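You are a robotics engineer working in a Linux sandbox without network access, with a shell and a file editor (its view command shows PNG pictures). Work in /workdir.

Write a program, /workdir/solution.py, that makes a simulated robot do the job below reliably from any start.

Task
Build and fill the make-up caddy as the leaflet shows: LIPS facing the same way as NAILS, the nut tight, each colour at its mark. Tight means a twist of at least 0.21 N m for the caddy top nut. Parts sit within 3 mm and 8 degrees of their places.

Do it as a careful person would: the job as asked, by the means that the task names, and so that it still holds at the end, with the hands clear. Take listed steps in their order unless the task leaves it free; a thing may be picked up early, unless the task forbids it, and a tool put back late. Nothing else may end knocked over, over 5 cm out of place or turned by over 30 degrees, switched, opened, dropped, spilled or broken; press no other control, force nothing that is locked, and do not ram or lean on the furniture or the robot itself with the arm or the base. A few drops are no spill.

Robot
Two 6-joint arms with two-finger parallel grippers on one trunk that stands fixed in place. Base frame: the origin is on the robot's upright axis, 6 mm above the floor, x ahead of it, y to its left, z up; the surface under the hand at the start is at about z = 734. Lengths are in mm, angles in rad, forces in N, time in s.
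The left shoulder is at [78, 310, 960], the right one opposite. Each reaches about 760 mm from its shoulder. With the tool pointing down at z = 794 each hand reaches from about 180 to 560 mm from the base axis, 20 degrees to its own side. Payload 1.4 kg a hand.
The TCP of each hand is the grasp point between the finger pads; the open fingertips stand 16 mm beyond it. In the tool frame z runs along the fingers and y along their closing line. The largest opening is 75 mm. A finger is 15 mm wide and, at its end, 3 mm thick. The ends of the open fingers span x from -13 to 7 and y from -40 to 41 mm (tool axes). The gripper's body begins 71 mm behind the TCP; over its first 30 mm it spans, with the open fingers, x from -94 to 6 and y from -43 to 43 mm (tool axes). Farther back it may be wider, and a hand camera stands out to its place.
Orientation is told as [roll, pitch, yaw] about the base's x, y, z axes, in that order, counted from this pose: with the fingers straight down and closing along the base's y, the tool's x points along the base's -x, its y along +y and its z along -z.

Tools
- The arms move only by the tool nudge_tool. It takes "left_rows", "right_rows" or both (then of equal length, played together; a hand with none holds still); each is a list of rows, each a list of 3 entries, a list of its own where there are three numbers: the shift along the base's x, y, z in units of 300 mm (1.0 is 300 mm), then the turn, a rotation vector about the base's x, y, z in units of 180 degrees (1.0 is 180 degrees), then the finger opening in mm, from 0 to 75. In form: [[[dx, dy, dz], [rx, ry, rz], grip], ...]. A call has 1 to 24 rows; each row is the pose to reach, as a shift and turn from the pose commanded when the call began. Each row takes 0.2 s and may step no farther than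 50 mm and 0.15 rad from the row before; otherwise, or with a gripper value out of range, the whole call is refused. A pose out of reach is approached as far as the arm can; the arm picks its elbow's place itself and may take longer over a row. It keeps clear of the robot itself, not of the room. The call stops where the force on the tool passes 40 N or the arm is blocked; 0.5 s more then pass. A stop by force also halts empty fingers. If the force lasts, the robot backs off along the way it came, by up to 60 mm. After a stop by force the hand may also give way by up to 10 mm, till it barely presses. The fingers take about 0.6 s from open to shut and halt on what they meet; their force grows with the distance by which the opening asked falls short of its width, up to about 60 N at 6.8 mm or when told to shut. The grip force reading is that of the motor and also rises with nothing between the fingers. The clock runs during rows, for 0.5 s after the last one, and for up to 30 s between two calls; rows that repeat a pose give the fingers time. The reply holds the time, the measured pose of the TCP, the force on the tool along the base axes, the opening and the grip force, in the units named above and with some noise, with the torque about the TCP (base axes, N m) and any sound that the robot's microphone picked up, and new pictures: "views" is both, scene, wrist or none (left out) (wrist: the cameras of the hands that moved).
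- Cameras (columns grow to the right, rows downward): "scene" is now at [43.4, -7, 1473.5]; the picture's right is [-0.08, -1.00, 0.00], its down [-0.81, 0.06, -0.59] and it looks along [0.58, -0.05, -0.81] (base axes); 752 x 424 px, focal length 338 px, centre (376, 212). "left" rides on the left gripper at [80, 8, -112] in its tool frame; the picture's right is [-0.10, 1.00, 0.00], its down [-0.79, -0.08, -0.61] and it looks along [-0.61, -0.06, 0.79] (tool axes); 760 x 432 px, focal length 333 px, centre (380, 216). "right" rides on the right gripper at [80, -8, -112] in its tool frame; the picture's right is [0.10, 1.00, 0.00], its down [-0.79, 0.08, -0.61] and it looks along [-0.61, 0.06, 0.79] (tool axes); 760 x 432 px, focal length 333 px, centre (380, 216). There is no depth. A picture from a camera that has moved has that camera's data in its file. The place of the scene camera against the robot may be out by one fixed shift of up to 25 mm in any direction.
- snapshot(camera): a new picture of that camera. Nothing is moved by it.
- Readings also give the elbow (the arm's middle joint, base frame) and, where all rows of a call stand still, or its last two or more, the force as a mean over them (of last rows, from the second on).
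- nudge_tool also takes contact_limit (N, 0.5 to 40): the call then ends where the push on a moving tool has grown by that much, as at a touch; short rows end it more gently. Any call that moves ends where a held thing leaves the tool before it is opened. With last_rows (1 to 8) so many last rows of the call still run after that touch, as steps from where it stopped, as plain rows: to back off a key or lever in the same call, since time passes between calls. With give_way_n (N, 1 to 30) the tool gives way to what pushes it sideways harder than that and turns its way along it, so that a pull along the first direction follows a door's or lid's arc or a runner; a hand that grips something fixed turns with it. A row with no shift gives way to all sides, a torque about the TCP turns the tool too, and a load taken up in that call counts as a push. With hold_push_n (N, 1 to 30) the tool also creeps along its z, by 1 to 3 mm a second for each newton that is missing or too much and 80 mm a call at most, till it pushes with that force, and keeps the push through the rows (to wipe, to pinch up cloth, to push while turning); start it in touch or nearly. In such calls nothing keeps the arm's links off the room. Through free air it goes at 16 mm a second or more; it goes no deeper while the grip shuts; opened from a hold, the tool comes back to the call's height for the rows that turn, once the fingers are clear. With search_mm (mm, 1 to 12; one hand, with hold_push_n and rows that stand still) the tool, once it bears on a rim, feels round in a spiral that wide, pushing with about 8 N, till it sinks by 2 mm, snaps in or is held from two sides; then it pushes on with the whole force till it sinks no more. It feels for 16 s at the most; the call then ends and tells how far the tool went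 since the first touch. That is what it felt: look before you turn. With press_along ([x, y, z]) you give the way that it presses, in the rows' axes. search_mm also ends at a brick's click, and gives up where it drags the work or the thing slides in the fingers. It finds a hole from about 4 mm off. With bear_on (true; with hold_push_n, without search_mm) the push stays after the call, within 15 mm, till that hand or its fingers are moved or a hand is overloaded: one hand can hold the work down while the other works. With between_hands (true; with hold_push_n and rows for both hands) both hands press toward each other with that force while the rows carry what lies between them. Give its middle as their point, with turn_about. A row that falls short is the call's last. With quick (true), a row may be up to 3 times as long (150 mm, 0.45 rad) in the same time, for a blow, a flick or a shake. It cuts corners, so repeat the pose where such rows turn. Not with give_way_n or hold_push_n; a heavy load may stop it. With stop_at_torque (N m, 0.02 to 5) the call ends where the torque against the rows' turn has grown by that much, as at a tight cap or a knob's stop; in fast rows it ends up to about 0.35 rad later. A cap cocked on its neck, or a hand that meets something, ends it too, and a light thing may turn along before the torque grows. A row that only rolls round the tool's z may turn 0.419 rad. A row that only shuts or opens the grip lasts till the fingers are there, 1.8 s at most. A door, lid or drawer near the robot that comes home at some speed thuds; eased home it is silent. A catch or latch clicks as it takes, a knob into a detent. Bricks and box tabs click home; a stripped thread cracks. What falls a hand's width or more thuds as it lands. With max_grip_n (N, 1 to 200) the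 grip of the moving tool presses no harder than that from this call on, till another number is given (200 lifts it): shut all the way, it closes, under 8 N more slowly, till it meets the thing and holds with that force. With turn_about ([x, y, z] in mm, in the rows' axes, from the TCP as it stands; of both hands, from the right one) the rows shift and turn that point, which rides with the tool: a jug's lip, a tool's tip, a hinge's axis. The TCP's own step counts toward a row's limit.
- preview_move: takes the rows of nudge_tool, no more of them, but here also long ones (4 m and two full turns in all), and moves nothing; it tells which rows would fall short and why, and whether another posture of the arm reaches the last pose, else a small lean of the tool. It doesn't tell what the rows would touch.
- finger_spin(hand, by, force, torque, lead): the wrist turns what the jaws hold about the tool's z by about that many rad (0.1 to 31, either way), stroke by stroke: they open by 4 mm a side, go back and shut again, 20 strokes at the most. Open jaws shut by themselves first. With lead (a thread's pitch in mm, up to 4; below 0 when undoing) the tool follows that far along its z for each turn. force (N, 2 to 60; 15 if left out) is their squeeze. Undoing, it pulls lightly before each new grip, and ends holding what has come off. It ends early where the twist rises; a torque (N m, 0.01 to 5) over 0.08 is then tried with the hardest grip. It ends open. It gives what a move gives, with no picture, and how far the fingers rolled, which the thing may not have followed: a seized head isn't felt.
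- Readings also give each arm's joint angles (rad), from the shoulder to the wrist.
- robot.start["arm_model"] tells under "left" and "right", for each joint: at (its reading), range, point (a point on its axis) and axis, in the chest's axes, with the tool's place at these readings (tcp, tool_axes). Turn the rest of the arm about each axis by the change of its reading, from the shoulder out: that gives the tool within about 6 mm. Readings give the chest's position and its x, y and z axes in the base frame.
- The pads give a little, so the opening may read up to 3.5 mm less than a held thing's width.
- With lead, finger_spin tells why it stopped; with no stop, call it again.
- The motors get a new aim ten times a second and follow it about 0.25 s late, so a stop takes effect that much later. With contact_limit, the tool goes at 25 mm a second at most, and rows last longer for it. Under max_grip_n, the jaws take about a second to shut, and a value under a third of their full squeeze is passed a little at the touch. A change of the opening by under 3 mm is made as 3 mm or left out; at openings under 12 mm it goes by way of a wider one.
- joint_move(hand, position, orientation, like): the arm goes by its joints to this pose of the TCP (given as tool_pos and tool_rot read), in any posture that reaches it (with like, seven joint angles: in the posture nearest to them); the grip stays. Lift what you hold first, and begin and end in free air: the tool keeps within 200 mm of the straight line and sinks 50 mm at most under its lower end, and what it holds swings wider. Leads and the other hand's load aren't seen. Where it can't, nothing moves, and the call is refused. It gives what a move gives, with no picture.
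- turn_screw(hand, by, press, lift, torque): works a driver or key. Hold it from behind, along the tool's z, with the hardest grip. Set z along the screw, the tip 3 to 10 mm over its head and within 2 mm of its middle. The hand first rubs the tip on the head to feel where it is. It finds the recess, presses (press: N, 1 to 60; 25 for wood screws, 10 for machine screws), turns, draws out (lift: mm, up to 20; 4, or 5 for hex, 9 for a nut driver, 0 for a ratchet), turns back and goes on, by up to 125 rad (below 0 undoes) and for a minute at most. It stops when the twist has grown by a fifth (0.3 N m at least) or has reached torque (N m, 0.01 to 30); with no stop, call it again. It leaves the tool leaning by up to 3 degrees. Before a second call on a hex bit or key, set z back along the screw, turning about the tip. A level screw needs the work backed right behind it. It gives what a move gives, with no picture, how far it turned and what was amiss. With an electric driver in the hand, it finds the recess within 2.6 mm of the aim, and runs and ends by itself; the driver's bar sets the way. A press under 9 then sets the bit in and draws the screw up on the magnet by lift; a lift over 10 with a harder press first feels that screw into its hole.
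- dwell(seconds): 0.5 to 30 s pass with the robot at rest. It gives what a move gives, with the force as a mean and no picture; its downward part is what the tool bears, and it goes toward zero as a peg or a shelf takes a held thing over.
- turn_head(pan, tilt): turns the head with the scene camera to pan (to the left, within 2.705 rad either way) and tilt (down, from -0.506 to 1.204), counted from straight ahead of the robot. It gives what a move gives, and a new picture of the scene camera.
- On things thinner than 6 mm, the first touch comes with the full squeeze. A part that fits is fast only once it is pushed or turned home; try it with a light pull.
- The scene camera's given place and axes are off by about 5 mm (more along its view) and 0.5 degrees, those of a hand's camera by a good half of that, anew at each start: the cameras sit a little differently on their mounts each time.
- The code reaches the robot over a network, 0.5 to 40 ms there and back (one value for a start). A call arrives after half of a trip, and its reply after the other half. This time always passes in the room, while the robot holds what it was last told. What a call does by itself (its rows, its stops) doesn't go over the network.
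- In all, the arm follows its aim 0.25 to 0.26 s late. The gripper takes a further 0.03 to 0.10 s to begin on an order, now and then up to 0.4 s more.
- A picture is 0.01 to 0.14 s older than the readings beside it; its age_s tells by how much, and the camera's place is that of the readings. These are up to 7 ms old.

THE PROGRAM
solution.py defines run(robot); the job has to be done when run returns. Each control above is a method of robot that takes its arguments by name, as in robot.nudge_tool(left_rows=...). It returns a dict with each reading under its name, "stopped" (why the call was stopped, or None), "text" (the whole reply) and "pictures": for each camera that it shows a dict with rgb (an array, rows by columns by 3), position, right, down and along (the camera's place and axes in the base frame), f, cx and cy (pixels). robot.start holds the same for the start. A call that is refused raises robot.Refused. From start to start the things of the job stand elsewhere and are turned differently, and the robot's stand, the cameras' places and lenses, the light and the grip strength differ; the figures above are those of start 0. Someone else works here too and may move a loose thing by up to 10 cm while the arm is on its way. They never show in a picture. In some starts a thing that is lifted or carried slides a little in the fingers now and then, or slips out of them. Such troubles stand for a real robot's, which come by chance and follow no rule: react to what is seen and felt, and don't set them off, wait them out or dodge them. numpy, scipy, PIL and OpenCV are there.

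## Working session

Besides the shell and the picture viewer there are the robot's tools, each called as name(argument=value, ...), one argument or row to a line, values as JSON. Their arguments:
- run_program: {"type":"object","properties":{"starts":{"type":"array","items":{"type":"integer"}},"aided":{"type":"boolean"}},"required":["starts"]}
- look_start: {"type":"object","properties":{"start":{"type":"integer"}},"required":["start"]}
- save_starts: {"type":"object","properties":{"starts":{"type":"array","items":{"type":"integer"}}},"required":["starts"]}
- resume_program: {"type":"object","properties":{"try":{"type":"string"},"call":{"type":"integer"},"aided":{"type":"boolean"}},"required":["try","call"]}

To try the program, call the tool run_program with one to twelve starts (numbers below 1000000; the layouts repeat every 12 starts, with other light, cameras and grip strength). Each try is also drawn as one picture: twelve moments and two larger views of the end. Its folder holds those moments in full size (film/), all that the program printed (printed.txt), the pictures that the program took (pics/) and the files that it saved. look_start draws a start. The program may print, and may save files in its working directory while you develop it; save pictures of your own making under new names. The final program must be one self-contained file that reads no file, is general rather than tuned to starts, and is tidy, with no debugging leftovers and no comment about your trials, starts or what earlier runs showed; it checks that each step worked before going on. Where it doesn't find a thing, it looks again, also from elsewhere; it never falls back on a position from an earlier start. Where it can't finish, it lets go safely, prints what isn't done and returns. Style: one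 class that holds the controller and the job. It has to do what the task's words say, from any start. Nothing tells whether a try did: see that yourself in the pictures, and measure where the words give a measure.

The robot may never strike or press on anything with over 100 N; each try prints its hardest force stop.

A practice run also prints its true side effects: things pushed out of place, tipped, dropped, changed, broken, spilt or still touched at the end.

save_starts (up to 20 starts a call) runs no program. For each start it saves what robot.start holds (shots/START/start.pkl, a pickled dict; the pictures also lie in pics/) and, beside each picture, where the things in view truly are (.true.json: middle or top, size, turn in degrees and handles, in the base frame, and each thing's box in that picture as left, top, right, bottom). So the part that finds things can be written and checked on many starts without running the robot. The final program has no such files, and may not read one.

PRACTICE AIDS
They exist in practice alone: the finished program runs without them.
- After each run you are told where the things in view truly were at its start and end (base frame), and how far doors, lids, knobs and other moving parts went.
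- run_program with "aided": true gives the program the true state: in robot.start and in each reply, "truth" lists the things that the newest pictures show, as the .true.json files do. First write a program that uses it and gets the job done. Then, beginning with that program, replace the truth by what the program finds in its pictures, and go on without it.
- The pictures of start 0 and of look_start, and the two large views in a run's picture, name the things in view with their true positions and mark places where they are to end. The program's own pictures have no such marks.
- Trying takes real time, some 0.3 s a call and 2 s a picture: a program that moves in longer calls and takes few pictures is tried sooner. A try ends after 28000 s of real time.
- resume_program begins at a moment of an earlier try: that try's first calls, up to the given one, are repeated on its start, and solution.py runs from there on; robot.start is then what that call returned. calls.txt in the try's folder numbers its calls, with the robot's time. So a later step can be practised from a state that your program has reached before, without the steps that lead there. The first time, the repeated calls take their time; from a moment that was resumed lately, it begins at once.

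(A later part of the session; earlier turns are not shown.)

```bash
cd /workdir; cat dev/src/p1.py dev/src/p2.py
```

```text
"""Builds and fills the make-up caddy.

Known outlines are fitted to the pictures. One Kalman filter holds the poses of the things
together with the errors of the arms and cameras, so every look also calibrates the robot.
The base is drawn within reach of both hands; then the parts go in, in the leaflet's order.
Poses are 4 x 4 matrices, twists are [shift, rotation vector]; mm, rad, N.
"""
import math
from functools import lru_cache
from itertools import groupby, islice, product
from types import SimpleNamespace as Record

import cv2
import numpy as np
from scipy.linalg import block_diag
from scipy.optimize import linear_sum_assignment
from scipy.spatial.transform import Rotation

# ---------------------------------------------------------------- poses

X, Y, Z = 0, 1, 2
UP = np.array([0.0, 0.0, 1.0])
IDENTITY = np.eye(4)
DOWN = np.diag([-1.0, 1.0, -1.0, 1.0])
DEG = math.pi / 180
QUARTER = math.pi / 2
norm = np.linalg.norm


def unit(v):
    return v / np.maximum(norm(v, axis=-1, keepdims=True), 1e-12)


def wrap(angle, period=2 * math.pi):
    return (angle + period / 2) % period - period / 2


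def shift(x=0.0, y=0.0, z=0.0):
    pose = np.eye(4)
    pose[:3, 3] = x, y, z
    return pose


def turn(axis, angle):
    pose = np.eye(4)
    i, j = (axis + 1) % 3, (axis + 2) % 3
    pose[i, i] = pose[j, j] = math.cos(angle)
    pose[j, i], pose[i, j] = math.sin(angle), -math.sin(angle)
    return pose


def from_twist(twist):
    """The pose of a twist, or the poses of an array of them."""
    twist = np.array(twist, float)
    pose = np.tile(IDENTITY, twist.shape[:-1] + (1, 1))
    pose[..., :3, :3] = Rotation.from_rotvec(twist[..., 3:]).as_matrix()
    pose[..., :3, 3] = twist[..., :3]
    return pose


def to_twist(pose):
    return np.r_[pose[:3, 3], Rotation.from_matrix(pose[:3, :3]).as_rotvec()]


def turn_about(point, rotation):
    return from_twist(np.r_[point, rotation]) @ shift(*-np.asarray(point))


def inverse(pose):
    result = np.eye(4)
    result[:3, :3] = pose[:3, :3].T
    result[:3, 3] = -pose[:3, 3] @ pose[:3, :3]
    return result


def apply(pose, points):
    return points @ pose[:3, :3].T + pose[:3, 3]


def adjoint(pose):
    """Carries a small twist from a pose's own axes into its parent's."""
    result = np.zeros((6, 6))
    result[:3, :3] = result[3:, 3:] = pose[:3, :3]
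    result[:3, 3:] = np.cross(pose[:3, 3], pose[:3, :3].T).T
    return result


def yaw_of(pose):
    return math.atan2(pose[1, 0], pose[0, 0])


def tilt_of(pose):
    return math.acos(min(1.0, max(-1.0, pose[2, 2])))


def spread(sigma, axes=IDENTITY):
    """The covariance of a twist with these deviations in the frame axes."""
    root = adjoint(axes) * sigma
    return root @ root.T


# ---------------------------------------------------------------- the arms
# side is 1 for the left arm and -1 for the right one; poses count from the arm's first joint.

SIDES = {"left": 1, "right": -1}
JOINT_RANGE = np.array([[-2.58, -1.53, 0.42, -1.535, 0.2, -2.059], [3.01, 2.05, 3.0, 1.535, 2.94, 2.059]])
JOINT_STIFFNESS = np.array([80.0, 80.0, 80.0, 12.0, 10.0, 10.0])  # N m / rad
JOINT_FRICTION = np.array([5.0, 11.0, 8.0, 10.0, 10.0, 9.0]) / 1000  # lag behind the command
TREMBLE = JOINT_FRICTION * [1, 1, -1, 1, 1, 1]
JOINT_PLAY = np.array([3.0, 0.5, 0.2, 0.5, 1.2, 0.8]) / 1000
JOINT_WOBBLE = np.array([3.0, 2.0, 3.0, 3.0, 4.0, 4.0]) / 1000
JOINT_FLEX = np.array([0.0, 0.7, 0.0, 7.0, 15.0, 5.0]) / 1000  # rad / N m, not in the readings
JOINT_ERROR = np.array([20.0, 10.0, 14.0, 55.0, 30.0, 35.0]) / 1000
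LINK_MASS = np.array([0.0, 1.5, 1.0, 0.47, 0.4, 0.7])
RAISED = np.array([-0.35, 1.45, 1.0, QUARTER, 0.0])  # the joints after the first, with the hand held high
FOLDED = np.array([-0.3, 1.75])  # the shoulder and the elbow of an arm that waits
PAST_FINGERS = np.array([0.0, -0.28, 0.96])  # the middle of a hand camera's free view
UPPER_ARM, FOREARM, FOREARM_BEND = 264.0, math.hypot(60, 245), math.atan2(60, 245)


def shoulder_pose(side):
    return shift(60, 300 * side, 960)


def arm_chain(side, q):
    """The tool's pose, and a point on and the direction of each joint's axis."""
    links = (((0, 0, 0), Z, -side), ((20, 0, 0), Y, 1), ((0, 0, UPPER_ARM), Y, 1),
             ((-60, 0, 245), Y, 1), ((0, 0, 74), X, -side), ((0, 0, 0), Y, 1))
    pose, points, axes = IDENTITY, [], []
    for (offset, axis, sense), angle in zip(links, q):
        pose = pose @ shift(*offset) @ turn(axis, sense * angle)
        points.append(pose[:3, 3])
        axes.append(sense * pose[:3, axis])
    return pose @ shift(44, -166.3 * side) @ turn(X, side * QUARTER), np.array(points), np.array(axes)


def arm_jacobian(side, q):
    _, points, axes = arm_chain(side, q)
    return np.c_[np.cross(points, axes), axes].T


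def arm_joints(side, pose):
    """The joint angles for a tool pose, or None if it is too far."""
    wrist = pose[:3, 3] - 44 * pose[:3, X] - 166.3 * pose[:3, Z]
    heading = math.atan2(wrist[Y], wrist[X])
    local = turn(Z, -heading) @ pose
    swing = math.acos(min(1.0, max(-1.0, -side * local[Y, Z])))
    pitch = math.atan2(local[X, Z], local[Z, Z]) % (2 * math.pi)
    out = math.hypot(wrist[X], wrist[Y]) - 20 - 74 * math.sin(pitch)
    up = wrist[Z] - 74 * math.cos(pitch)
    cosine = (out ** 2 + up ** 2 - UPPER_ARM ** 2 - FOREARM ** 2) / (2 * UPPER_ARM * FOREARM)
    if abs(cosine) > 1:
        return None
    bend = math.acos(cosine)
    shoulder = math.atan2(out, up) - math.atan2(FOREARM * math.sin(bend), UPPER_ARM + FOREARM * cosine)
    elbow = bend + FOREARM_BEND
    x = (turn(X, side * swing) @ turn(Y, -pitch) @ local)[:3, X]
    return np.array([-side * heading, shoulder, elbow, pitch - shoulder - elbow, swing,
                     math.atan2(-x[Z], x[X])])


def arm_sag(side, q):
    """How far the arm's weight bends each joint beyond its reading."""
    tool, points, axes = arm_chain(side, q)
    centres = np.vstack([(points[:-1] + points[1:]) / 2, apply(tool, np.array([-34, 0, -96]))])
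    outer = np.triu(np.ones((6, 6))) * LINK_MASS
    lever = outer @ centres - outer.sum(1)[:, None] * points
    return JOINT_FLEX * 9.81e-3 * (lever[:, X] * axes[:, Y] - lever[:, Y] * axes[:, X])


def read_joints(reply, name):
    """The joint readings, sharpened by the finer readings of the tool's and the elbow's place."""
    side = SIDES[name]
    q = np.array(reply[name + "_joint angles"], float)[[0, 1, 3, 4, 5, 6]]
    tool, points, axes = arm_chain(side, q)
    origin = shoulder_pose(side)[:3, 3]
    rotation = Rotation.from_euler("xyz", reply[name + "_tool_rot"]).as_matrix() @ DOWN[:3, :3]
    slope = np.vstack([np.eye(6) / 0.001, np.cross(axes, tool[:3, 3] - points).T / 0.1, axes.T / 0.001,
                       np.cross(axes, points[2] - points).T * (np.arange(6) < 2) / 0.1])
    miss = np.r_[np.zeros(6), (reply[name + "_tool_pos"] - origin - tool[:3, 3]) / 0.1,
                 Rotation.from_matrix(rotation @ tool[:3, :3].T).as_rotvec() / 0.001,
                 (reply[name + "_elbow"] - origin - points[2]) / 0.1]
    return q + np.linalg.lstsq(slope, miss, rcond=None)[0]


def pointing(point, yaw, tilt=0.0):
    """A tool pose at point, its fingers tilted from straight down toward the heading yaw."""
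    return shift(*point) @ turn(Z, yaw) @ turn(Y, -tilt) @ DOWN


def camera_pose(picture):
    pose = shift(*picture["position"])
    u, _, v = np.linalg.svd(np.array([picture["right"], picture["down"], picture["along"]]).T)
    pose[:3, :3] = u @ v
    return pose


def finger_section(z):
    """A finger's back edge (its front edge is at x = 7) and its thickness at this z of the tool."""
    return (np.interp(z, [-60, -36, 0, 16], [-94, -51, -18.5, -4]),
            np.interp(z, [-56, -12, 16], [27, 7.6, 3]))


@lru_cache(maxsize=None)
def hand_balls(side, gap):
    """The hand as balls [x, y, z, radius] in the tool's frame."""
    balls = []
    for z in (16, 11, 6, 0, -7, -15, -24, -34, -45):
        back, thickness = finger_section(z)
        for x, y, sign in product(np.linspace(back, 7, 2 + int((7 - back) / 10)), (0, thickness), (1, -1)):
            balls.append((x, sign * (gap / 2 + y), z, 0))
    half = max(48, gap / 2 + 27) - 10
    balls += [(x, y, z, 10) for x, y, z in product(np.linspace(-84, -3, 5), np.linspace(-half, half, 6),
                                                   (-62, -80, -98))]
    balls += [(-44, 0, z, 45) for z in (-125, -165)]
    balls += [(89, 8 * side, -123, 22), (60, 8 * side, -135, 16), (30, 8 * side, -130, 16)]
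    return np.array(balls)


# ---------------------------------------------------------------- the things
# Each has its origin in the middle of its foot. NAILS and LIPS face -y; a divider's low end is +x.

BASE_TOP, POST_TOP, STUD_TOP = 22.2, 106.5, 123.4
TIER_TOP, TRAY_FLOOR, RAIL_TOP, NUT_GRIP = 17.7, 5.5, 18.0, 22.0
SLOT_FLOOR, VARNISH_FLOOR, TIER_SEAT, NUT_SEAT, LIPSTICK_FLOOR = 9.0, 9.2, 93.8, 111.3, 4.8
# How a part enters its seat, corner first: the seat's depth, and along its x and y the corner's
# place, how far short of the walls it comes down, its dip in degrees and the push toward the walls.
ENTRIES = {"divider": (BASE_TOP - SLOT_FLOOR, (36, 3), (4.5, 1), (5, 0), (2, 1.5)),
           "varnish": (BASE_TOP - VARNISH_FLOOR, (15, 15), (3.5, 3.5), (7, 7), (1.8, 1.8)),
           "lipstick": (TIER_TOP - LIPSTICK_FLOOR, (10, 10), (2.5, 2.5), (8, 8), (1.8, 1.8)),
           "tier": (STUD_TOP - TIER_SEAT, (0, 0), (0, 0), (0, 0), (0, 0)),
           "nut": (STUD_TOP - NUT_SEAT, (0, 0), (0, 0), (0, 0), (0, 0))}
# How a lying part is gripped: its width, the opening to come with, the places of the fingertips
# along its z, how far they reach past its middle, and a cost that is high if it must be stood up first.
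LOW_GRIPS = {"divider": (72, 75, (28,), (1.0, -0.5, -2), 20), "varnish": (15.5, 42, (55,), (9.5, 7.5), 0),
             "lipstick": (20, 36, (55, 37, 19), (6, 4, 1), 0), "nut": (27.5, 44, (15,), (9, 6.5), 20)}
VARNISH_POCKETS = {"green": (70, 68), "blue": (-70, 68), "yellow": (70, -68), "teal": (-70, -68)}
LIPSTICK_POCKETS = {"brown": (40, 29), "purple": (0, 29), "red": (-40, 29),
                    "orange": (40, -29), "pink": (0, -29), "beige": (-40, -29)}
# Hue and its tolerance in degrees, then the ranges of saturation and of brightness (table = 1).
COLOURS = {"wood": (36, 14, 0.14, 0.85, 0.12, 9), "brass": (42, 14, 0.3, 1.1, 0.1, 9),
           "tray": (205, 180, -1, 0.5, 0.05, 0.72), "green": (120, 35, 0.2, 1.1, 0.08, 9),
           "blue": (222, 18, 0.3, 1.1, 0.08, 9), "yellow": (51, 12, 0.35, 1.1, 0.2, 9),
           "teal": (178, 20, 0.25, 1.1, 0.1, 9), "brown": (15, 14, 0.3, 1.1, 0.06, 0.9),
           "purple": (280, 25, 0.25, 1.1, 0.1, 9), "red": (0, 11, 0.5, 1.1, 0.15, 9),
           "orange": (26, 16, 0.5, 1.1, 0.25, 9), "pink": (335, 17, 0.18, 0.75, 0.25, 9),
           "beige": (29, 16, 0.1, 0.55, 0.3, 9)}
# Hue, saturation and brightness of the lipsticks' sides, which tell the similar ones apart.
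LIPSTICK_TINTS = {"brown": (12, 0.62, 0.2), "purple": (276, 0.58, 0.41), "red": (0, 0.74, 0.55),
                  "orange": (18, 0.79, 0.62), "pink": (343, 0.46, 0.75), "beige": (25, 0.4, 0.7)}
MARK_TINTS = dict(LIPSTICK_TINTS, green=(112, 0.5, 0.6), blue=(223, 0.6, 0.7), yellow=(50, 0.7, 0.9),
                  teal=(181, 0.6, 0.7))


def rectangle(width, depth, x=0.0, y=0.0):
    return np.array([[1, 1], [-1, 1], [-1, -1], [1, -1]]) * [width / 2, depth / 2] + [x, y]


def ring(radius, x=0.0, y=0.0, corners=16):
    angles = np.arange(corners) * 2 * math.pi / corners
    return np.c_[x + radius * np.cos(angles), y + radius * np.sin(angles)]


def rounded(width, depth, radius):
    centres = rectangle(width - 2 * radius, depth - 2 * radius)
    return np.vstack([np.roll(ring(radius, *c), -4 * k, 0)[:5] for k, c in enumerate(centres)])


def level(polygon, z):
    return np.c_[polygon, np.full(len(polygon), z)]


def solid(low, high, bevel=0.0, foot=1.0, painted=3):
    """A convex body between two polygons, grown by bevel.

    foot weighs the lower polygon's edges; painted counts which of sides, top and foot have the thing's colour.
    """
    low_next, high_next = np.roll(low, -1, 0), np.roll(high, -1, 0)
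    sides, up = unit(np.cross(low_next - low, high - low)), unit(high.mean(0) - low.mean(0))
    edges, skin = [], []
    for i, side in enumerate(sides):
        edges += [(low[i], high[i], sides[i - 1], side, bevel, 1.0),
                  (high[i], high_next[i], up, side, bevel, 1.0),
                  (low[i], low_next[i], -up, side, bevel, foot)]
        for a, b in product((0.25, 0.75), (0.2, 0.5, 0.8)) if len(low) < 6 else [(0.5, 0.3 + i % 2 * 0.4)]:
            below, above = low[i] + a * (low_next[i] - low[i]), high[i] + a * (high_next[i] - high[i])
            skin += [np.r_[below + b * (above - below) + bevel * side, side],
                     np.r_[above + b * (high.mean(0) - above) + bevel * up, up],
                     np.r_[below + b * (low.mean(0) - below) - bevel * up, -up]][:painted]
    normals, corners = np.vstack([sides, up, -up]), np.vstack([low, high])
    offsets = (normals * np.vstack([low, high[0], low[0]])).sum(1) + bevel
    body = Record(normals=normals, offsets=offsets, centre=corners.mean(0),
                  radius=norm(corners - corners.mean(0), axis=1).max() + 2 * bevel)
    return edges, skin, [body]


def prism(polygon, bottom, top, **options):
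    return solid(level(polygon, bottom), level(polygon, top), **options)


def drawing(polygon, z, weight=1.0, normal=UP):
    """A closed line on a level face."""
    points = level(polygon, z)
    return [(a, b, normal, normal, 0.0, weight) for a, b in zip(points, np.roll(points, -1, 0))], [], []


def edge_samples(edges, step):
    rows = []
    for a, b, first, second, bevel, weight in edges:
        count = max(1, int(norm(b - a) / step)) if weight else 0
        rows += [np.r_[a + (b - a) * (i + 0.5) / count, (b - a) / count, first, second, bevel, weight]
                 for i in range(count)]
    rows = np.array(rows, np.float32)
    cosine = (rows[:, 6:9] * rows[:, 9:12]).sum(1)
    return Record(points=rows[:, :3], along=rows[:, 3:6], first=rows[:, 6:9], second=rows[:, 9:12],
                  bevel=rows[:, 12:13], weight=rows[:, 13], sharp=(cosine < 0.85) | (cosine > 0.9999))


def make_shape(pieces, step, boxes=(), turns=1, spots=()):
    """boxes (x, y, width, depth, bottom, top) bound it; its outline repeats turns times round z."""
    edges, skin, bodies = (sum((piece[k] for piece in pieces), []) for k in range(3))
    fine, skin = edge_samples(edges, step), np.reshape(skin, (-1, 6))
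    for body in bodies:
        skin = skin[((skin[:, :3] + 3 * skin[:, 3:]) @ body.normals.T - body.offsets).max(1) > 1]
    low, high = (fine.points - fine.bevel).min(0), (fine.points + fine.bevel).max(0)
    boxes = np.array([(x, y, (a + b) / 2, w / 2, d / 2, (b - a) / 2) for x, y, w, d, a, b in boxes])
    return Record(fine=fine, coarse=edge_samples(edges, 3.5 * step), skin=skin,
                  bodies=bodies, boxes=boxes, turns=turns, spots=spots, size=float(norm(high - low)),
                  centre=bodies[0].centre if bodies else (low + high) / 2)


def base_shape():
    spots = [(colour, (np.sign(x) * 33.63, np.sign(y) * 73.5, BASE_TOP))
             for colour, (x, y) in VARNISH_POCKETS.items()]
    pieces = [prism(rounded(210, 200, 11.8), 2.6, BASE_TOP, foot=0.3),
              prism(rectangle(8.2, 8.2), BASE_TOP, POST_TOP - 1.9, bevel=1.9, foot=0, painted=0),
              prism(ring(3.85, corners=12), POST_TOP, STUD_TOP, foot=0, painted=0)]
    pieces += [drawing(rectangle(31.29, 31.29, *at), BASE_TOP) for at in VARNISH_POCKETS.values()]
    pieces += [drawing(ring(8, *at[:2], corners=12), BASE_TOP, 0.5) for _, at in spots]
    for at in (50, -50):
        pieces += [drawing(rectangle(72.8, 6.55, x=at), BASE_TOP), drawing(rectangle(6.55, 72.8, y=at), BASE_TOP)]
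    return make_shape(pieces, 5, [(0, 0, 210, 200, 0, BASE_TOP), (0, 0, 12, 12, 0, STUD_TOP)], 2, spots)


def tier_shape():
    spots = [(colour, (x, np.sign(y) * 44.7, TIER_TOP)) for colour, (x, y) in LIPSTICK_POCKETS.items()]
    pieces = [prism(rounded(120.7, 100.5, 8.5), 0.33, TIER_TOP, foot=0.5),
              drawing(rectangle(12.23, 12.23), TIER_TOP)]
    pieces += [drawing(rectangle(20.67, 20.67, *at), TIER_TOP) for at in LIPSTICK_POCKETS.values()]
    pieces += [drawing(rectangle(21.5, 5.7, *at[:2]), TIER_TOP, 0.2) for _, at in spots]
    return make_shape(pieces, 3.3, [(0, 0, 120, 100, 0, 18)], 2, spots)


def divider_shape():
    face = np.array([[-35, 0, 1], [35, 0, 1], [35, 0, 39.27], [-3.1, 0, 83.7], [-35, 0, 83.7]])
    steps = [(-17, 0, 38, 6, 0, 85), (7, 0, 10, 6, 0, 76), (18, 0, 12, 6, 0, 64), (30, 0, 12, 6, 0, 50)]
    return make_shape([solid(face + [0, 2.22, 0], face - [0, 2.22, 0], bevel=0.97)], 2.5, steps)


def varnish_shape():
    return make_shape([prism(rectangle(23.6, 23.6), 3.2, 37.2, bevel=3.2),
                       solid(level(ring(8.25), 42), level(ring(7), 74.07), foot=0.5, painted=0)],
                      2.2, [(0, 0, 30, 30, 0, 41), (0, 0, 15, 15, 0, 74)], 4)


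def lipstick_shape():
    band = [(apply(side, np.array([10.1, -8, z])), apply(side, np.array([10.1, 8, z])), side[:3, X], side[:3, X], 0.0, 0.6)
            for side in (turn(Z, k * QUARTER) for k in range(4)) for z in (26.5, 30.5)]
    return make_shape([prism(rectangle(16.6, 16.6), 1.7, 72.5, bevel=1.7, foot=0.7, painted=1), (band, [], [])],
                      2.2, [(0, 0, 20, 20, 0, 74.2)], 4)


def nut_shape():
    return make_shape([prism(ring(13.2, corners=24), 6, 25.4, bevel=0.56, foot=0.5),
                       drawing(ring(4.3, corners=12), 1.3, 2.5, -UP)], 2.5, [(0, 0, 27, 27, 0, 26)], 24)


def tray_shape(width=229, depth=270):
    boxes = [(0, 0, width, depth, 0, TRAY_FLOOR)]
    for sign in (1, -1):
        boxes += [(sign * (width / 2 - 4), 0, 8, depth, 0, 16), (0, sign * (depth / 2 - 4), width, 8, 0, 16)]
    edges, skin, _ = prism(rounded(width, depth, 14), 5, 16)
    shape = make_shape([(edges, [point for point in skin if point[5] > 0.9], [])], 6, boxes, 2)
    shape.bodies = [prism(rectangle(w, d, x, y), bottom, top)[2][0] for x, y, w, d, bottom, top in boxes[1:]]
    return shape


def finger_shape(gap, camera_y):
    """The edges of the fingers that the hand's camera sees."""
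    front = np.array([[6.54, 3.45, 12], [6.62, 5, 3], [6.48, 6.5, -5], [6.86, 7.61, -12], [6.86, 10.59, -19],
                      [6.9, 14.32, -28], [6.95, 17.63, -36], [6.88, 21.06, -44]])
    back = np.array([[-9.5, 0, 10], [-18.31, 0.08, 0], [-29.51, 0.94, -12], [-40.42, 1.68, -24],
                     [-50.21, 2.18, -36]])
    tip = np.array([[7, 0.2, 15.05], [7, 2.2, 15.05]])
    edges = []
    for sign in (1, -1):
        for line, weight in ((front, 1), (tip, 3), (back, gap / 2 - sign * camera_y > 8)):
            line = (line + [0, gap / 2, 0]) * [1, sign, 1]
            edges += [(a, b, -UP, -UP, 0.0, weight) for a, b in zip(line, line[1:])]
    shape = make_shape([(edges, [], [])], 2.5)
    shape.coarse = shape.fine
    return shape


def entry_pose(kind, signs, height, back=0.0, dip=0.0):
    """A part's pose over its seat, by shares set back from the corner with these signs and dipped to it."""
    corner, margin, angles = np.array(ENTRIES[kind][1:4]) * signs
    dipped = turn_about(np.r_[corner, 0], dip * DEG * np.array([-angles[Y], angles[X], 0]))
    return shift(*-back * margin, height) @ dipped


def resting(shape, attitude):
    """An attitude of a shape, raised so that it rests on z = 0."""
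    lowest = shape.boxes[:, :3] @ attitude[Z, :3] - shape.boxes[:, 3:] @ np.abs(attitude[Z, :3])
    return shift(z=-lowest.min()) @ attitude


def lying(kind):
    """The attitudes of a part that lies on a side, its top toward +x."""
    sides = {"divider": (1, 3)}.get(kind, range(4)) if kind in LOW_GRIPS else ()
    return [turn(Y, QUARTER) @ turn(Z, k * QUARTER) for k in sides]


def attitudes(kind):
    """The attitudes in which a thing can come to rest and which look different."""
    return [IDENTITY] + lying(kind)[:2 if kind == "divider" else 1] + [DOWN] * (kind in ("lipstick", "nut"))


def has_fallen(pose):
    return tilt_of(pose) > 35 * DEG


def is_snug(grasp):
    return grasp.width > 70


@lru_cache(maxsize=None)
def low_grasps(kind):
    """The ways to hold a part with the very fingertips, so that it can be taken while it lies."""
    width, opening, places, depths, cost = LOW_GRIPS[kind]
    tip, bottle, ways = np.array([[7, 0, 15.5], [-4, 0, 16]]), gather_boxes([(IDENTITY, varnish_shape().boxes[:1])]), []
    for side, place, depth, yaw, tilt in product(lying(kind), places, depths, (0, math.pi), np.arange(-48, 53, 4) * DEG):
        corners = apply(pointing((0, 0, 0), yaw, tilt), tip)
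        pose = inverse(side) @ pointing((place - corners[:, X].mean(), 0, -depth - corners[:, Z].min()), yaw, tilt)
        if kind != "varnish" or box_distance(bottle, pose, hand_balls(1, 15)) > 4:
            extra = depths[0] - depth + (places[0] - place) / 10 + abs(tilt_of(pose @ DOWN) / DEG - 56) / 15
            ways.append(Record(pose=pose, width=width, opening=opening, cost=cost + extra))
    return ways


def tier_grasps():
    """The tier is wider than the hand opens, so the fingertips go into its pockets and grip what is between."""
    walls = [(0, 0, 0, 37.4, 0)]
    for a in (1, -1):
        walls += [(0, 29 * a, 90, 59.4, 0.7), (40 * a, 0, 0, 37.4, 3)]
        for b in (1, -1):
            walls += [(40 * a, 44.8 * b, 0, 10.9, 5), (55.3 * a, 29 * b, 90, 10.0, 5)]
    ways = []
    for (x, y, along, width, cost), yaw, tilt in product(walls, (0, 180), range(0, 61, 5)):
        depth = np.interp(tilt, [0, 30, 45, 60], [7.5, 9.5, 9.5, 7])
        tip = pointing((depth * math.tan(tilt * DEG) - 8.3, 0, TIER_TOP - depth), 0, tilt * DEG)
        ways.append(Record(pose=shift(x, y) @ turn(Z, (along + yaw) * DEG) @ tip @ shift(-7, 0, -15.5),
                           width=width, opening=width + 14, cost=cost + abs(tilt - 15) / 20))
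    return ways


@lru_cache(maxsize=None)
def grasps(kind):
    """The ways to hold a thing: the tool's pose in its frame, the width, the opening to come with, a cost."""
    quarters = range(0, 360, 90)
    if kind == "base":
        table = [((0, 0, z), yaw, tilt, 12, 40, (z - 55) / 25 + abs(tilt - 15) / 40)
                 for z, yaw, tilt in product((55, 75, 104, 113), quarters, range(0, 61, 10))]
    elif kind == "divider":
        table = [((x, 0, z), yaw, tilt, 6.2, 24, abs(x + 12) / 20 + abs(tilt - 15) / 25)
                 for (x, z), yaw, tilt in product(((-20, 71), (-12, 70), (-4, 68), (5, 60)), (0, 180), range(0, 46, 5))]
    elif kind == "varnish":
        table = [((0, 0, 64.5), yaw, tilt, 15, 42, abs(tilt - 20) / 20)
                 for yaw, tilt in product(range(0, 360, 10), range(10, 61, 5))]
    elif kind == "lipstick":
        table = [((0, 0, 59), yaw, tilt, 20, 40, abs(tilt - 25) / 20) for yaw, tilt in product(quarters, range(10, 61, 5))]
    elif kind == "nut":
        table = [((0, 0, NUT_GRIP), yaw, tilt, 27.5, 52, tilt / 8) for yaw, tilt in product(range(0, 360, 15), range(0, 41, 5))]
    else:
        return tier_grasps()
    return [Record(pose=pointing(point, yaw * DEG, tilt * DEG) @ shift(2 if kind == "nut" else 4), width=width,
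                   opening=opening, cost=cost) for point, yaw, tilt, width, opening, cost in table]
```

```bash
cd /workdir; cat dev/src/p3.py
```

```text
# ---------------------------------------------------------------- pictures
# Here all poses are in the camera's frame. A blocker is a (pose, shape) that may hide something.

DIRECTIONS = 8
DEPTH_CELL = 3
GOOD_FIT, SURE_FIT = 0.52, 0.68
GRAZING = 0.26  # the least downward slope of a line of sight that is trusted to be free


def make_view(picture):
    rgb = np.asarray(picture["rgb"], np.float32)[..., :3]
    soft = cv2.GaussianBlur(rgb, (0, 0), 1.0)
    some = soft[::4, ::4].reshape(-1, 3) + 1
    pale = some[(some.min(1) > 0.72 * some.max(1)) & (some.max(1) > 90) & (some.max(1) < 250)]
    pale = pale[np.argsort(-pale[:, 1])[:len(pale) // 3]]
    white = np.median(pale, axis=0) if len(pale) > 100 else np.full(3, 200, np.float32)
    covered = np.ones(rgb.shape[:2], np.uint8)
    covered[3:-3, 3:-3] = 0
    return Record(f=float(picture["f"]), centre=np.array([picture["cx"], picture["cy"]], np.float32) - 0.5,
                  rgb=cv2.GaussianBlur(rgb, (0, 0), 0.6), soft=soft, white=white, covered=covered,
                  distances=None, colours={})


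def project(view, points):
    return points[..., :2] / np.maximum(points[..., 2:], 1) * view.f + view.centre


def project_along(view, points, along):
    z = np.maximum(points[..., 2:], 1)
    return (along[..., :2] - points[..., :2] / z * along[..., 2:]) * (view.f / z)


def pixel_index(view, pixels):
    rows, columns = view.covered.shape
    return (np.clip(pixels[..., 1] + 0.5, 0, rows - 1).astype(int),
            np.clip(pixels[..., 0] + 0.5, 0, columns - 1).astype(int))


def pixel_rays(view, rows, columns):
    return np.c_[(np.c_[columns.ravel(), rows.ravel()] - view.centre) / view.f, np.ones(rows.size)]


def cover_hand(view, tool, gap):
    """Marks the pixels that a hand's fingers and their rail fill."""
    half = max(48, gap / 2 + 27)
    parts = [list(product((7, -60), (half, -half), (-52, -100)))]
    for sign, levels in product((1, -1), ((15.5, -12), (-12, -56))):
        parts.append([(x, sign * (gap / 2 + y), z) for z in levels
                      for x, y in ((7, 0), (7, finger_section(z)[1]), (max(finger_section(z)[0], -70), 0))])
    mask = np.zeros_like(view.covered)
    for part in parts:
        points = apply(tool, np.array(part, float))
        if points[:, Z].min() > 20:
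            cv2.fillConvexPoly(mask, cv2.convexHull(project(view, points).round().astype(np.int32)), 1)
    view.covered |= cv2.dilate(mask, np.ones((7, 7), np.uint8))


def cover_balls(view, pose, balls):
    for centre, radius in zip(apply(pose, balls[:, :3]), balls[:, 3]):
        if centre[Z] > 2 * radius:
            across = np.linalg.svd(centre[None])[2][1:]
            cv2.fillConvexPoly(view.covered, project(view, centre + ring(radius) @ across).astype(np.int32), 1)


def colour_map(view, colour):
    """How well each pixel matches a colour, from 0 to 1. Glare gives one half."""
    if colour == "lipstick" and colour not in view.colours:
        view.colours[colour] = np.maximum.reduce([colour_map(view, each) for each in LIPSTICK_TINTS])
    if colour not in view.colours:
        hue, tolerance, pale, deep, dark, bright = COLOURS[colour]
        typical = cv2.cvtColor(np.float32([[[hue, max(pale + deep, 0) / 2, 1]]]), cv2.COLOR_HSV2RGB)
        rgb, burnt = view.soft / view.white, view.soft > 240
        unburnt = np.clip(typical * np.maximum.reduce(cv2.split(rgb / typical))[..., None], rgb, 1.4 * rgb)
        match = 0.5 * (np.minimum.reduce(cv2.split(view.soft / np.minimum(view.white + 5, 228))) > 1)
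        for h, s, v in (cv2.split(cv2.cvtColor(image, cv2.COLOR_RGB2HSV))
                        for image in (rgb, np.where(burnt, unburnt, rgb))):
            inside = np.minimum.reduce([(tolerance - np.abs(wrap(h - hue, 360))) / 6, (s - pale) / 0.08,
                                        (deep - s) / 0.1, (v - dark) / 0.05, (bright - v) / 0.1])
            match = np.clip(inside + 0.5, match, 1)
        view.colours[colour] = match
    return view.colours[colour]


def edge_distances(view):
    """For each direction, every pixel's distance to the nearest edge that runs that way."""
    if view.distances is None:
        slopes = [cv2.Sobel(view.soft, cv2.CV_32F, *order) for order in ((1, 0), (0, 1))]
        channel = (slopes[0] ** 2 + slopes[1] ** 2).argmax(2)[..., None]
        dx, dy = (np.take_along_axis(slope, channel, 2)[..., 0] for slope in slopes)
        edges = cv2.Canny(dx.astype(np.int16), dy.astype(np.int16), 20, 40, L2gradient=True) > 0
        direction = np.arctan2(dx, -dy) * DIRECTIONS / math.pi
        view.distances = np.array([
            cv2.distanceTransform((~edges | (np.abs(wrap(direction - k, DIRECTIONS)) > 1)).astype(np.uint8),
                                  cv2.DIST_L2, 3) for k in range(DIRECTIONS)])
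    return view.distances


def first_hit(blockers, rays):
    """The multiple of each ray at which it first meets a blocker."""
    nearest, directions = np.full(len(rays), np.inf), unit(rays)
    for pose, shape in blockers:
        eye = inverse(pose)[:3, 3]
        for body in shape.bodies:
            centre = apply(pose, body.centre)
            near = np.flatnonzero(centre @ centre - (directions @ centre) ** 2 < body.radius ** 2)
            if len(near):
                rate = rays[near] @ (pose[:3, :3] @ body.normals.T) + 1e-12
                crossing = (body.offsets - body.normals @ eye) / rate
                enter, leave = np.where(rate < 0, crossing, 0).max(1), np.where(rate > 0, crossing, np.inf).min(1)
                nearest[near] = np.minimum(nearest[near], np.where(enter < leave, enter, np.inf))
    return nearest


def depth_map(view, blockers):
    """How far each pixel sees before it meets a blocker or the hand."""
    height, width = view.covered.shape
    rows, columns = np.mgrid[1:height + 1:DEPTH_CELL, 1:width + 1:DEPTH_CELL]
    depth = first_hit(blockers, pixel_rays(view, rows, columns)).reshape(rows.shape)
    depth = depth.repeat(DEPTH_CELL, 0).repeat(DEPTH_CELL, 1)[:height, :width]
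    return np.where(view.covered, -np.inf, depth)


def rate_poses(view, shape, colour, poses, scale, depth):
    """How well many poses agree with the edges (to within scale pixels) and the colour."""
    edges, skin, rates = shape.coarse, shape.skin.astype(np.float32), []
    corners = edges.points + edges.bevel * unit(edges.first + edges.second)
    for batch in np.array_split(poses.astype(np.float32), 1 + len(poses) // 300):
        axes, places = batch[:, :3, :3].transpose(0, 2, 1), batch[:, None, :3, 3]
        eyes = -(axes * places).sum(2)
        first, second = (eyes @ n.T > (edges.points * n).sum(1) for n in (edges.first, edges.second))
        points = corners @ axes + places
        along = project_along(view, points, edges.along @ axes)
        weight = ((first ^ second) | (first & edges.sharp)) * edges.weight * np.hypot(along[..., 0], along[..., 1])
        direction = np.rint(np.arctan2(along[..., 1], along[..., 0]) * (DIRECTIONS / math.pi)).astype(int)
        index = pixel_index(view, project(view, points))
        match = 1 / (1 + (edge_distances(view)[(direction % DIRECTIONS,) + index] / scale) ** 2)
        rate = (weight * np.where(points[..., Z] < depth[index] + 3, match, 0.35)).sum(1) / (weight.sum(1) + 1e-6)
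        if colour:
            points = skin[:, :3] @ axes + places
            index = pixel_index(view, project(view, points))
            weight = np.maximum(eyes @ skin[:, 3:].T - (skin[:, :3] * skin[:, 3:]).sum(1), 0)
            match = np.where(points[..., Z] < depth[index] + 3, colour_map(view, colour)[index], 0.5)
            rate += 0.5 * (weight * match).sum(1) / (weight.sum(1) + 1e-6)
        rates.append(rate)
    return np.concatenate(rates)


def pixel_slopes(view, pose, points, normals):
    """How far points of a shape move along normals of the picture for a twist of the shape."""
    seen = apply(pose, points)
    z = np.maximum(seen[:, 2:], 20)
    slope = view.f * np.c_[normals / z, -(normals * seen[:, :2]).sum(1, keepdims=True) / z ** 2] @ pose[:3, :3]
    return np.c_[slope, np.cross(points, slope)]


def outline(view, shape, pose, blockers=()):
    """The edge points of a shape that the camera sees, and what share of all of them these are."""
    edges = shape.fine
    sight = unit(inverse(pose)[:3, 3] - edges.points)
    first, second = (sight * edges.first).sum(1), (sight * edges.second).sum(1)
    rim = first * second < 0
    outward, across = unit(edges.first + edges.second), unit(np.cross(sight, edges.along))
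    across *= np.sign((across * outward).sum(1, keepdims=True))
    points = edges.points + edges.bevel * np.where(rim[:, None], across, outward)
    keep = rim | ((np.minimum(first, second) > 0.12) & edges.sharp)
    weight = (edges.weight * np.where(rim | (edges.bevel[:, 0] == 0), 1, 0.1))[keep]
    points = points[keep]
    seen = apply(pose, points)
    pixels, along = project(view, seen), project_along(view, seen, edges.along[keep] @ pose[:3, :3].T)
    keep = (seen[:, Z] > 20) & (view.covered[pixel_index(view, pixels)] == 0)
    keep[keep] = first_hit(blockers, seen[keep]) > 0.99
    length = norm(along[keep], axis=1)
    return Record(points=points[keep], pixels=pixels[keep], normals=unit(along[keep])[:, ::-1] * [1, -1],
                  weight=weight[keep] * np.minimum(length / 4, 1), length=weight[keep] @ length,
                  share=weight[keep].sum() / (weight.sum() + 1e-6))


def edge_peaks(view, line, reach):
    """The offsets and strengths of the three strongest edges across each point of an outline."""
    steps = np.arange(-reach - 1, reach + 1.01, 0.5)
    profile = 0
    for aside in (-1.5, 0, 1.5):
        start = line.pixels + aside * line.normals[:, ::-1] * [1, -1]
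        at = (start[:, None] + steps[:, None] * line.normals[:, None]).astype(np.float32)
        profile = profile + cv2.remap(view.rgb, at, None, cv2.INTER_CUBIC, borderMode=cv2.BORDER_REPLICATE) / 3
    slope = norm(profile[:, 2:] - profile[:, :-2], axis=2)
    before, here, after = slope[:, :-2], slope[:, 1:-1], slope[:, 2:]
    strength = np.where((here >= before) & (here > after) & (here > 6), here, 0)
    offset = steps[2:-2] + np.clip(0.25 * (before - after) / np.minimum(before - 2 * here + after, -1e-6), -1, 1)
    best = np.argsort(-strength, axis=1)[:, :3]
    return np.take_along_axis(offset, best, 1), np.minimum(np.take_along_axis(strength, best, 1) / 20, 1)


def visible_skin(view, shape, pose, blockers):
    """The pixels of a shape's painted faces, with weights."""
    points = apply(pose, shape.skin[:, :3])
    index = pixel_index(view, project(view, points))
    facing = -(unit(points) * (shape.skin[:, 3:] @ pose[:3, :3].T)).sum(1)
    return index, np.maximum(facing - 0.1, 0) * (view.covered[index] == 0) * (first_hit(blockers, points) > 0.99)


def refine(view, shape, colour, expected, prior, pose, blockers):
    """Draws a shape from pose onto the nearest edges. Gives None if too little of it shows."""
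    stiffness = np.linalg.inv(prior)
    for scales in ((2.5, 2.0, 1.5), (1.2, 1.0, 0.8), (0.6, 0.6, 0.6)):
        line = outline(view, shape, pose, blockers)
        if line.length < 30:
            return None
        offsets, strengths = edge_peaks(view, line, round(2 * scales[0] + 1))
        for scale in scales:
            moved = ((project(view, apply(pose, line.points)) - line.pixels) * line.normals).sum(1)
            pull = strengths / (1 + ((offsets - moved[:, None]) / scale) ** 2) ** 2
            pick = np.arange(len(pull)), pull.argmax(1)
            miss, weight = offsets[pick] - moved, line.weight * pull[pick] / 0.35 ** 2
            slopes = pixel_slopes(view, pose, line.points, line.normals)
            information = slopes.T @ (slopes * weight[:, None])
            force = slopes.T @ (weight * miss) - stiffness @ to_twist(inverse(expected) @ pose)
            pose = pose @ from_twist(np.linalg.solve(information + stiffness, force))
    twist = to_twist(inverse(expected) @ pose)
    edges = line.weight @ (np.minimum(2 * strengths[pick], 1) / (1 + (miss / 0.9) ** 4)) / line.weight.sum()
    paint = 1.0
    if colour:
        index, weight = visible_skin(view, shape, pose, blockers)
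        paint = (weight @ colour_map(view, colour)[index] + 0.3) / (weight.sum() + 0.5)
    surprise = math.sqrt(twist @ stiffness @ twist)
    return Record(pose=pose, twist=twist, information=information, edges=edges, paint=paint, share=line.share,
                  length=line.length, surprise=surprise,
                  quality=edges - max(0.0, 0.55 - paint) - 0.004 * surprise ** 2)


def fit_shape(view, shape, colour, expected, prior, blockers, depth=None):
    """The best fit near the expected pose; a wide prior is first searched with a swarm of poses."""
    line = outline(view, shape, expected, blockers)
    if line.length < 30:
        return None
    slopes = pixel_slopes(view, expected, line.points, line.normals)
    metric, stiffness = slopes.T @ slopes / len(slopes), np.linalg.inv(prior)
    scale = math.sqrt(np.trace(metric @ prior))
    starts = [np.zeros(6)]
    if scale > 1.5:
        random = np.random.default_rng(0)
        depth = depth_map(view, blockers) if depth is None else depth
        swarm = random.standard_normal((int(min(120 * scale, 3000)), 6)) @ np.linalg.cholesky(prior).T * 1.3
        scale = min(max(scale / 3, 2.0), 12.0)
        while True:
            rates = rate_poses(view, shape, colour, expected @ from_twist(swarm), scale, depth)
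            swarm = swarm[np.argsort(0.003 * ((swarm @ stiffness) * swarm).sum(1) - rates)]
            if scale < 1.2:
                break
            jitter = np.linalg.cholesky(np.linalg.inv(3 * stiffness + 3 * metric / scale ** 2))
            swarm = np.vstack([swarm[:25], swarm[:25].repeat(14, 0) + random.standard_normal((350, 6)) @ jitter.T])
            scale *= 0.75
        while len(swarm) and len(starts) < 3:
            starts.append(swarm[0])
            apart = swarm - swarm[0]
            swarm = swarm[((apart @ metric) * apart).sum(1) > 2.5 ** 2]
    fits = [refine(view, shape, colour, expected, prior, expected @ from_twist(start), blockers) for start in starts]
    return max(filter(None, fits), key=lambda fit: fit.quality, default=None)


def end_evidence(view, thing, pose, blockers):
    """How much speaks for a pose's way round: a lipstick's band, or the dark hole under the nut."""
    prior = spread([1.5, 1.5, 1.5, 0.03, 0.03, 0.01], shift(*thing.shape.centre))
    fit = refine(view, thing.shape, None, pose, prior, pose, blockers)
    if not fit or thing.kind == "lipstick":
        return (fit.edges - 0.5) * fit.length if fit else 0.0
    points = apply(fit.pose, level(np.vstack([ring(2.0), ring(6.5)]), 1.3))
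    red = view.rgb[pixel_index(view, project(view, points))][:, 0] + 1
    darkness = np.clip(0.62 - np.quantile(red[:16] / red[16:], 0.7), -0.3, 0.3)
    return darkness * max(0.0, unit(points[0]) @ fit.pose[:3, Z] - 0.15) * fit.length


def edge_on(pose, limit=0.3):
    """Whether a divider shows too little of its face for its place within its own plane to be told."""
    return abs(unit(apply(pose, 45 * UP)) @ pose[:3, Y]) < limit


def spot_match(view, shape, pose, blockers):
    """How well the colours at a shape's marks correlate with the true ones; 0 if too few show."""
    points = apply(pose, np.array([at for _, at in shape.spots]))
    index = pixel_index(view, project(view, points))
    shown = (view.covered[index] == 0) & (first_hit(blockers, points) > 0.99) & (unit(points) @ pose[:3, Z] < -0.3)
    if shown.sum() <= len(shown) / 2:
        return 0.0
    true = cv2.cvtColor(np.float32([[MARK_TINTS[colour] for colour, _ in shape.spots]]), cv2.COLOR_HSV2RGB)[0]
    a, b = (unit((rgb[shown] - rgb[shown].mean(0)).ravel()) for rgb in (true, view.rgb[index] / view.white))
    return float(a @ b)
```

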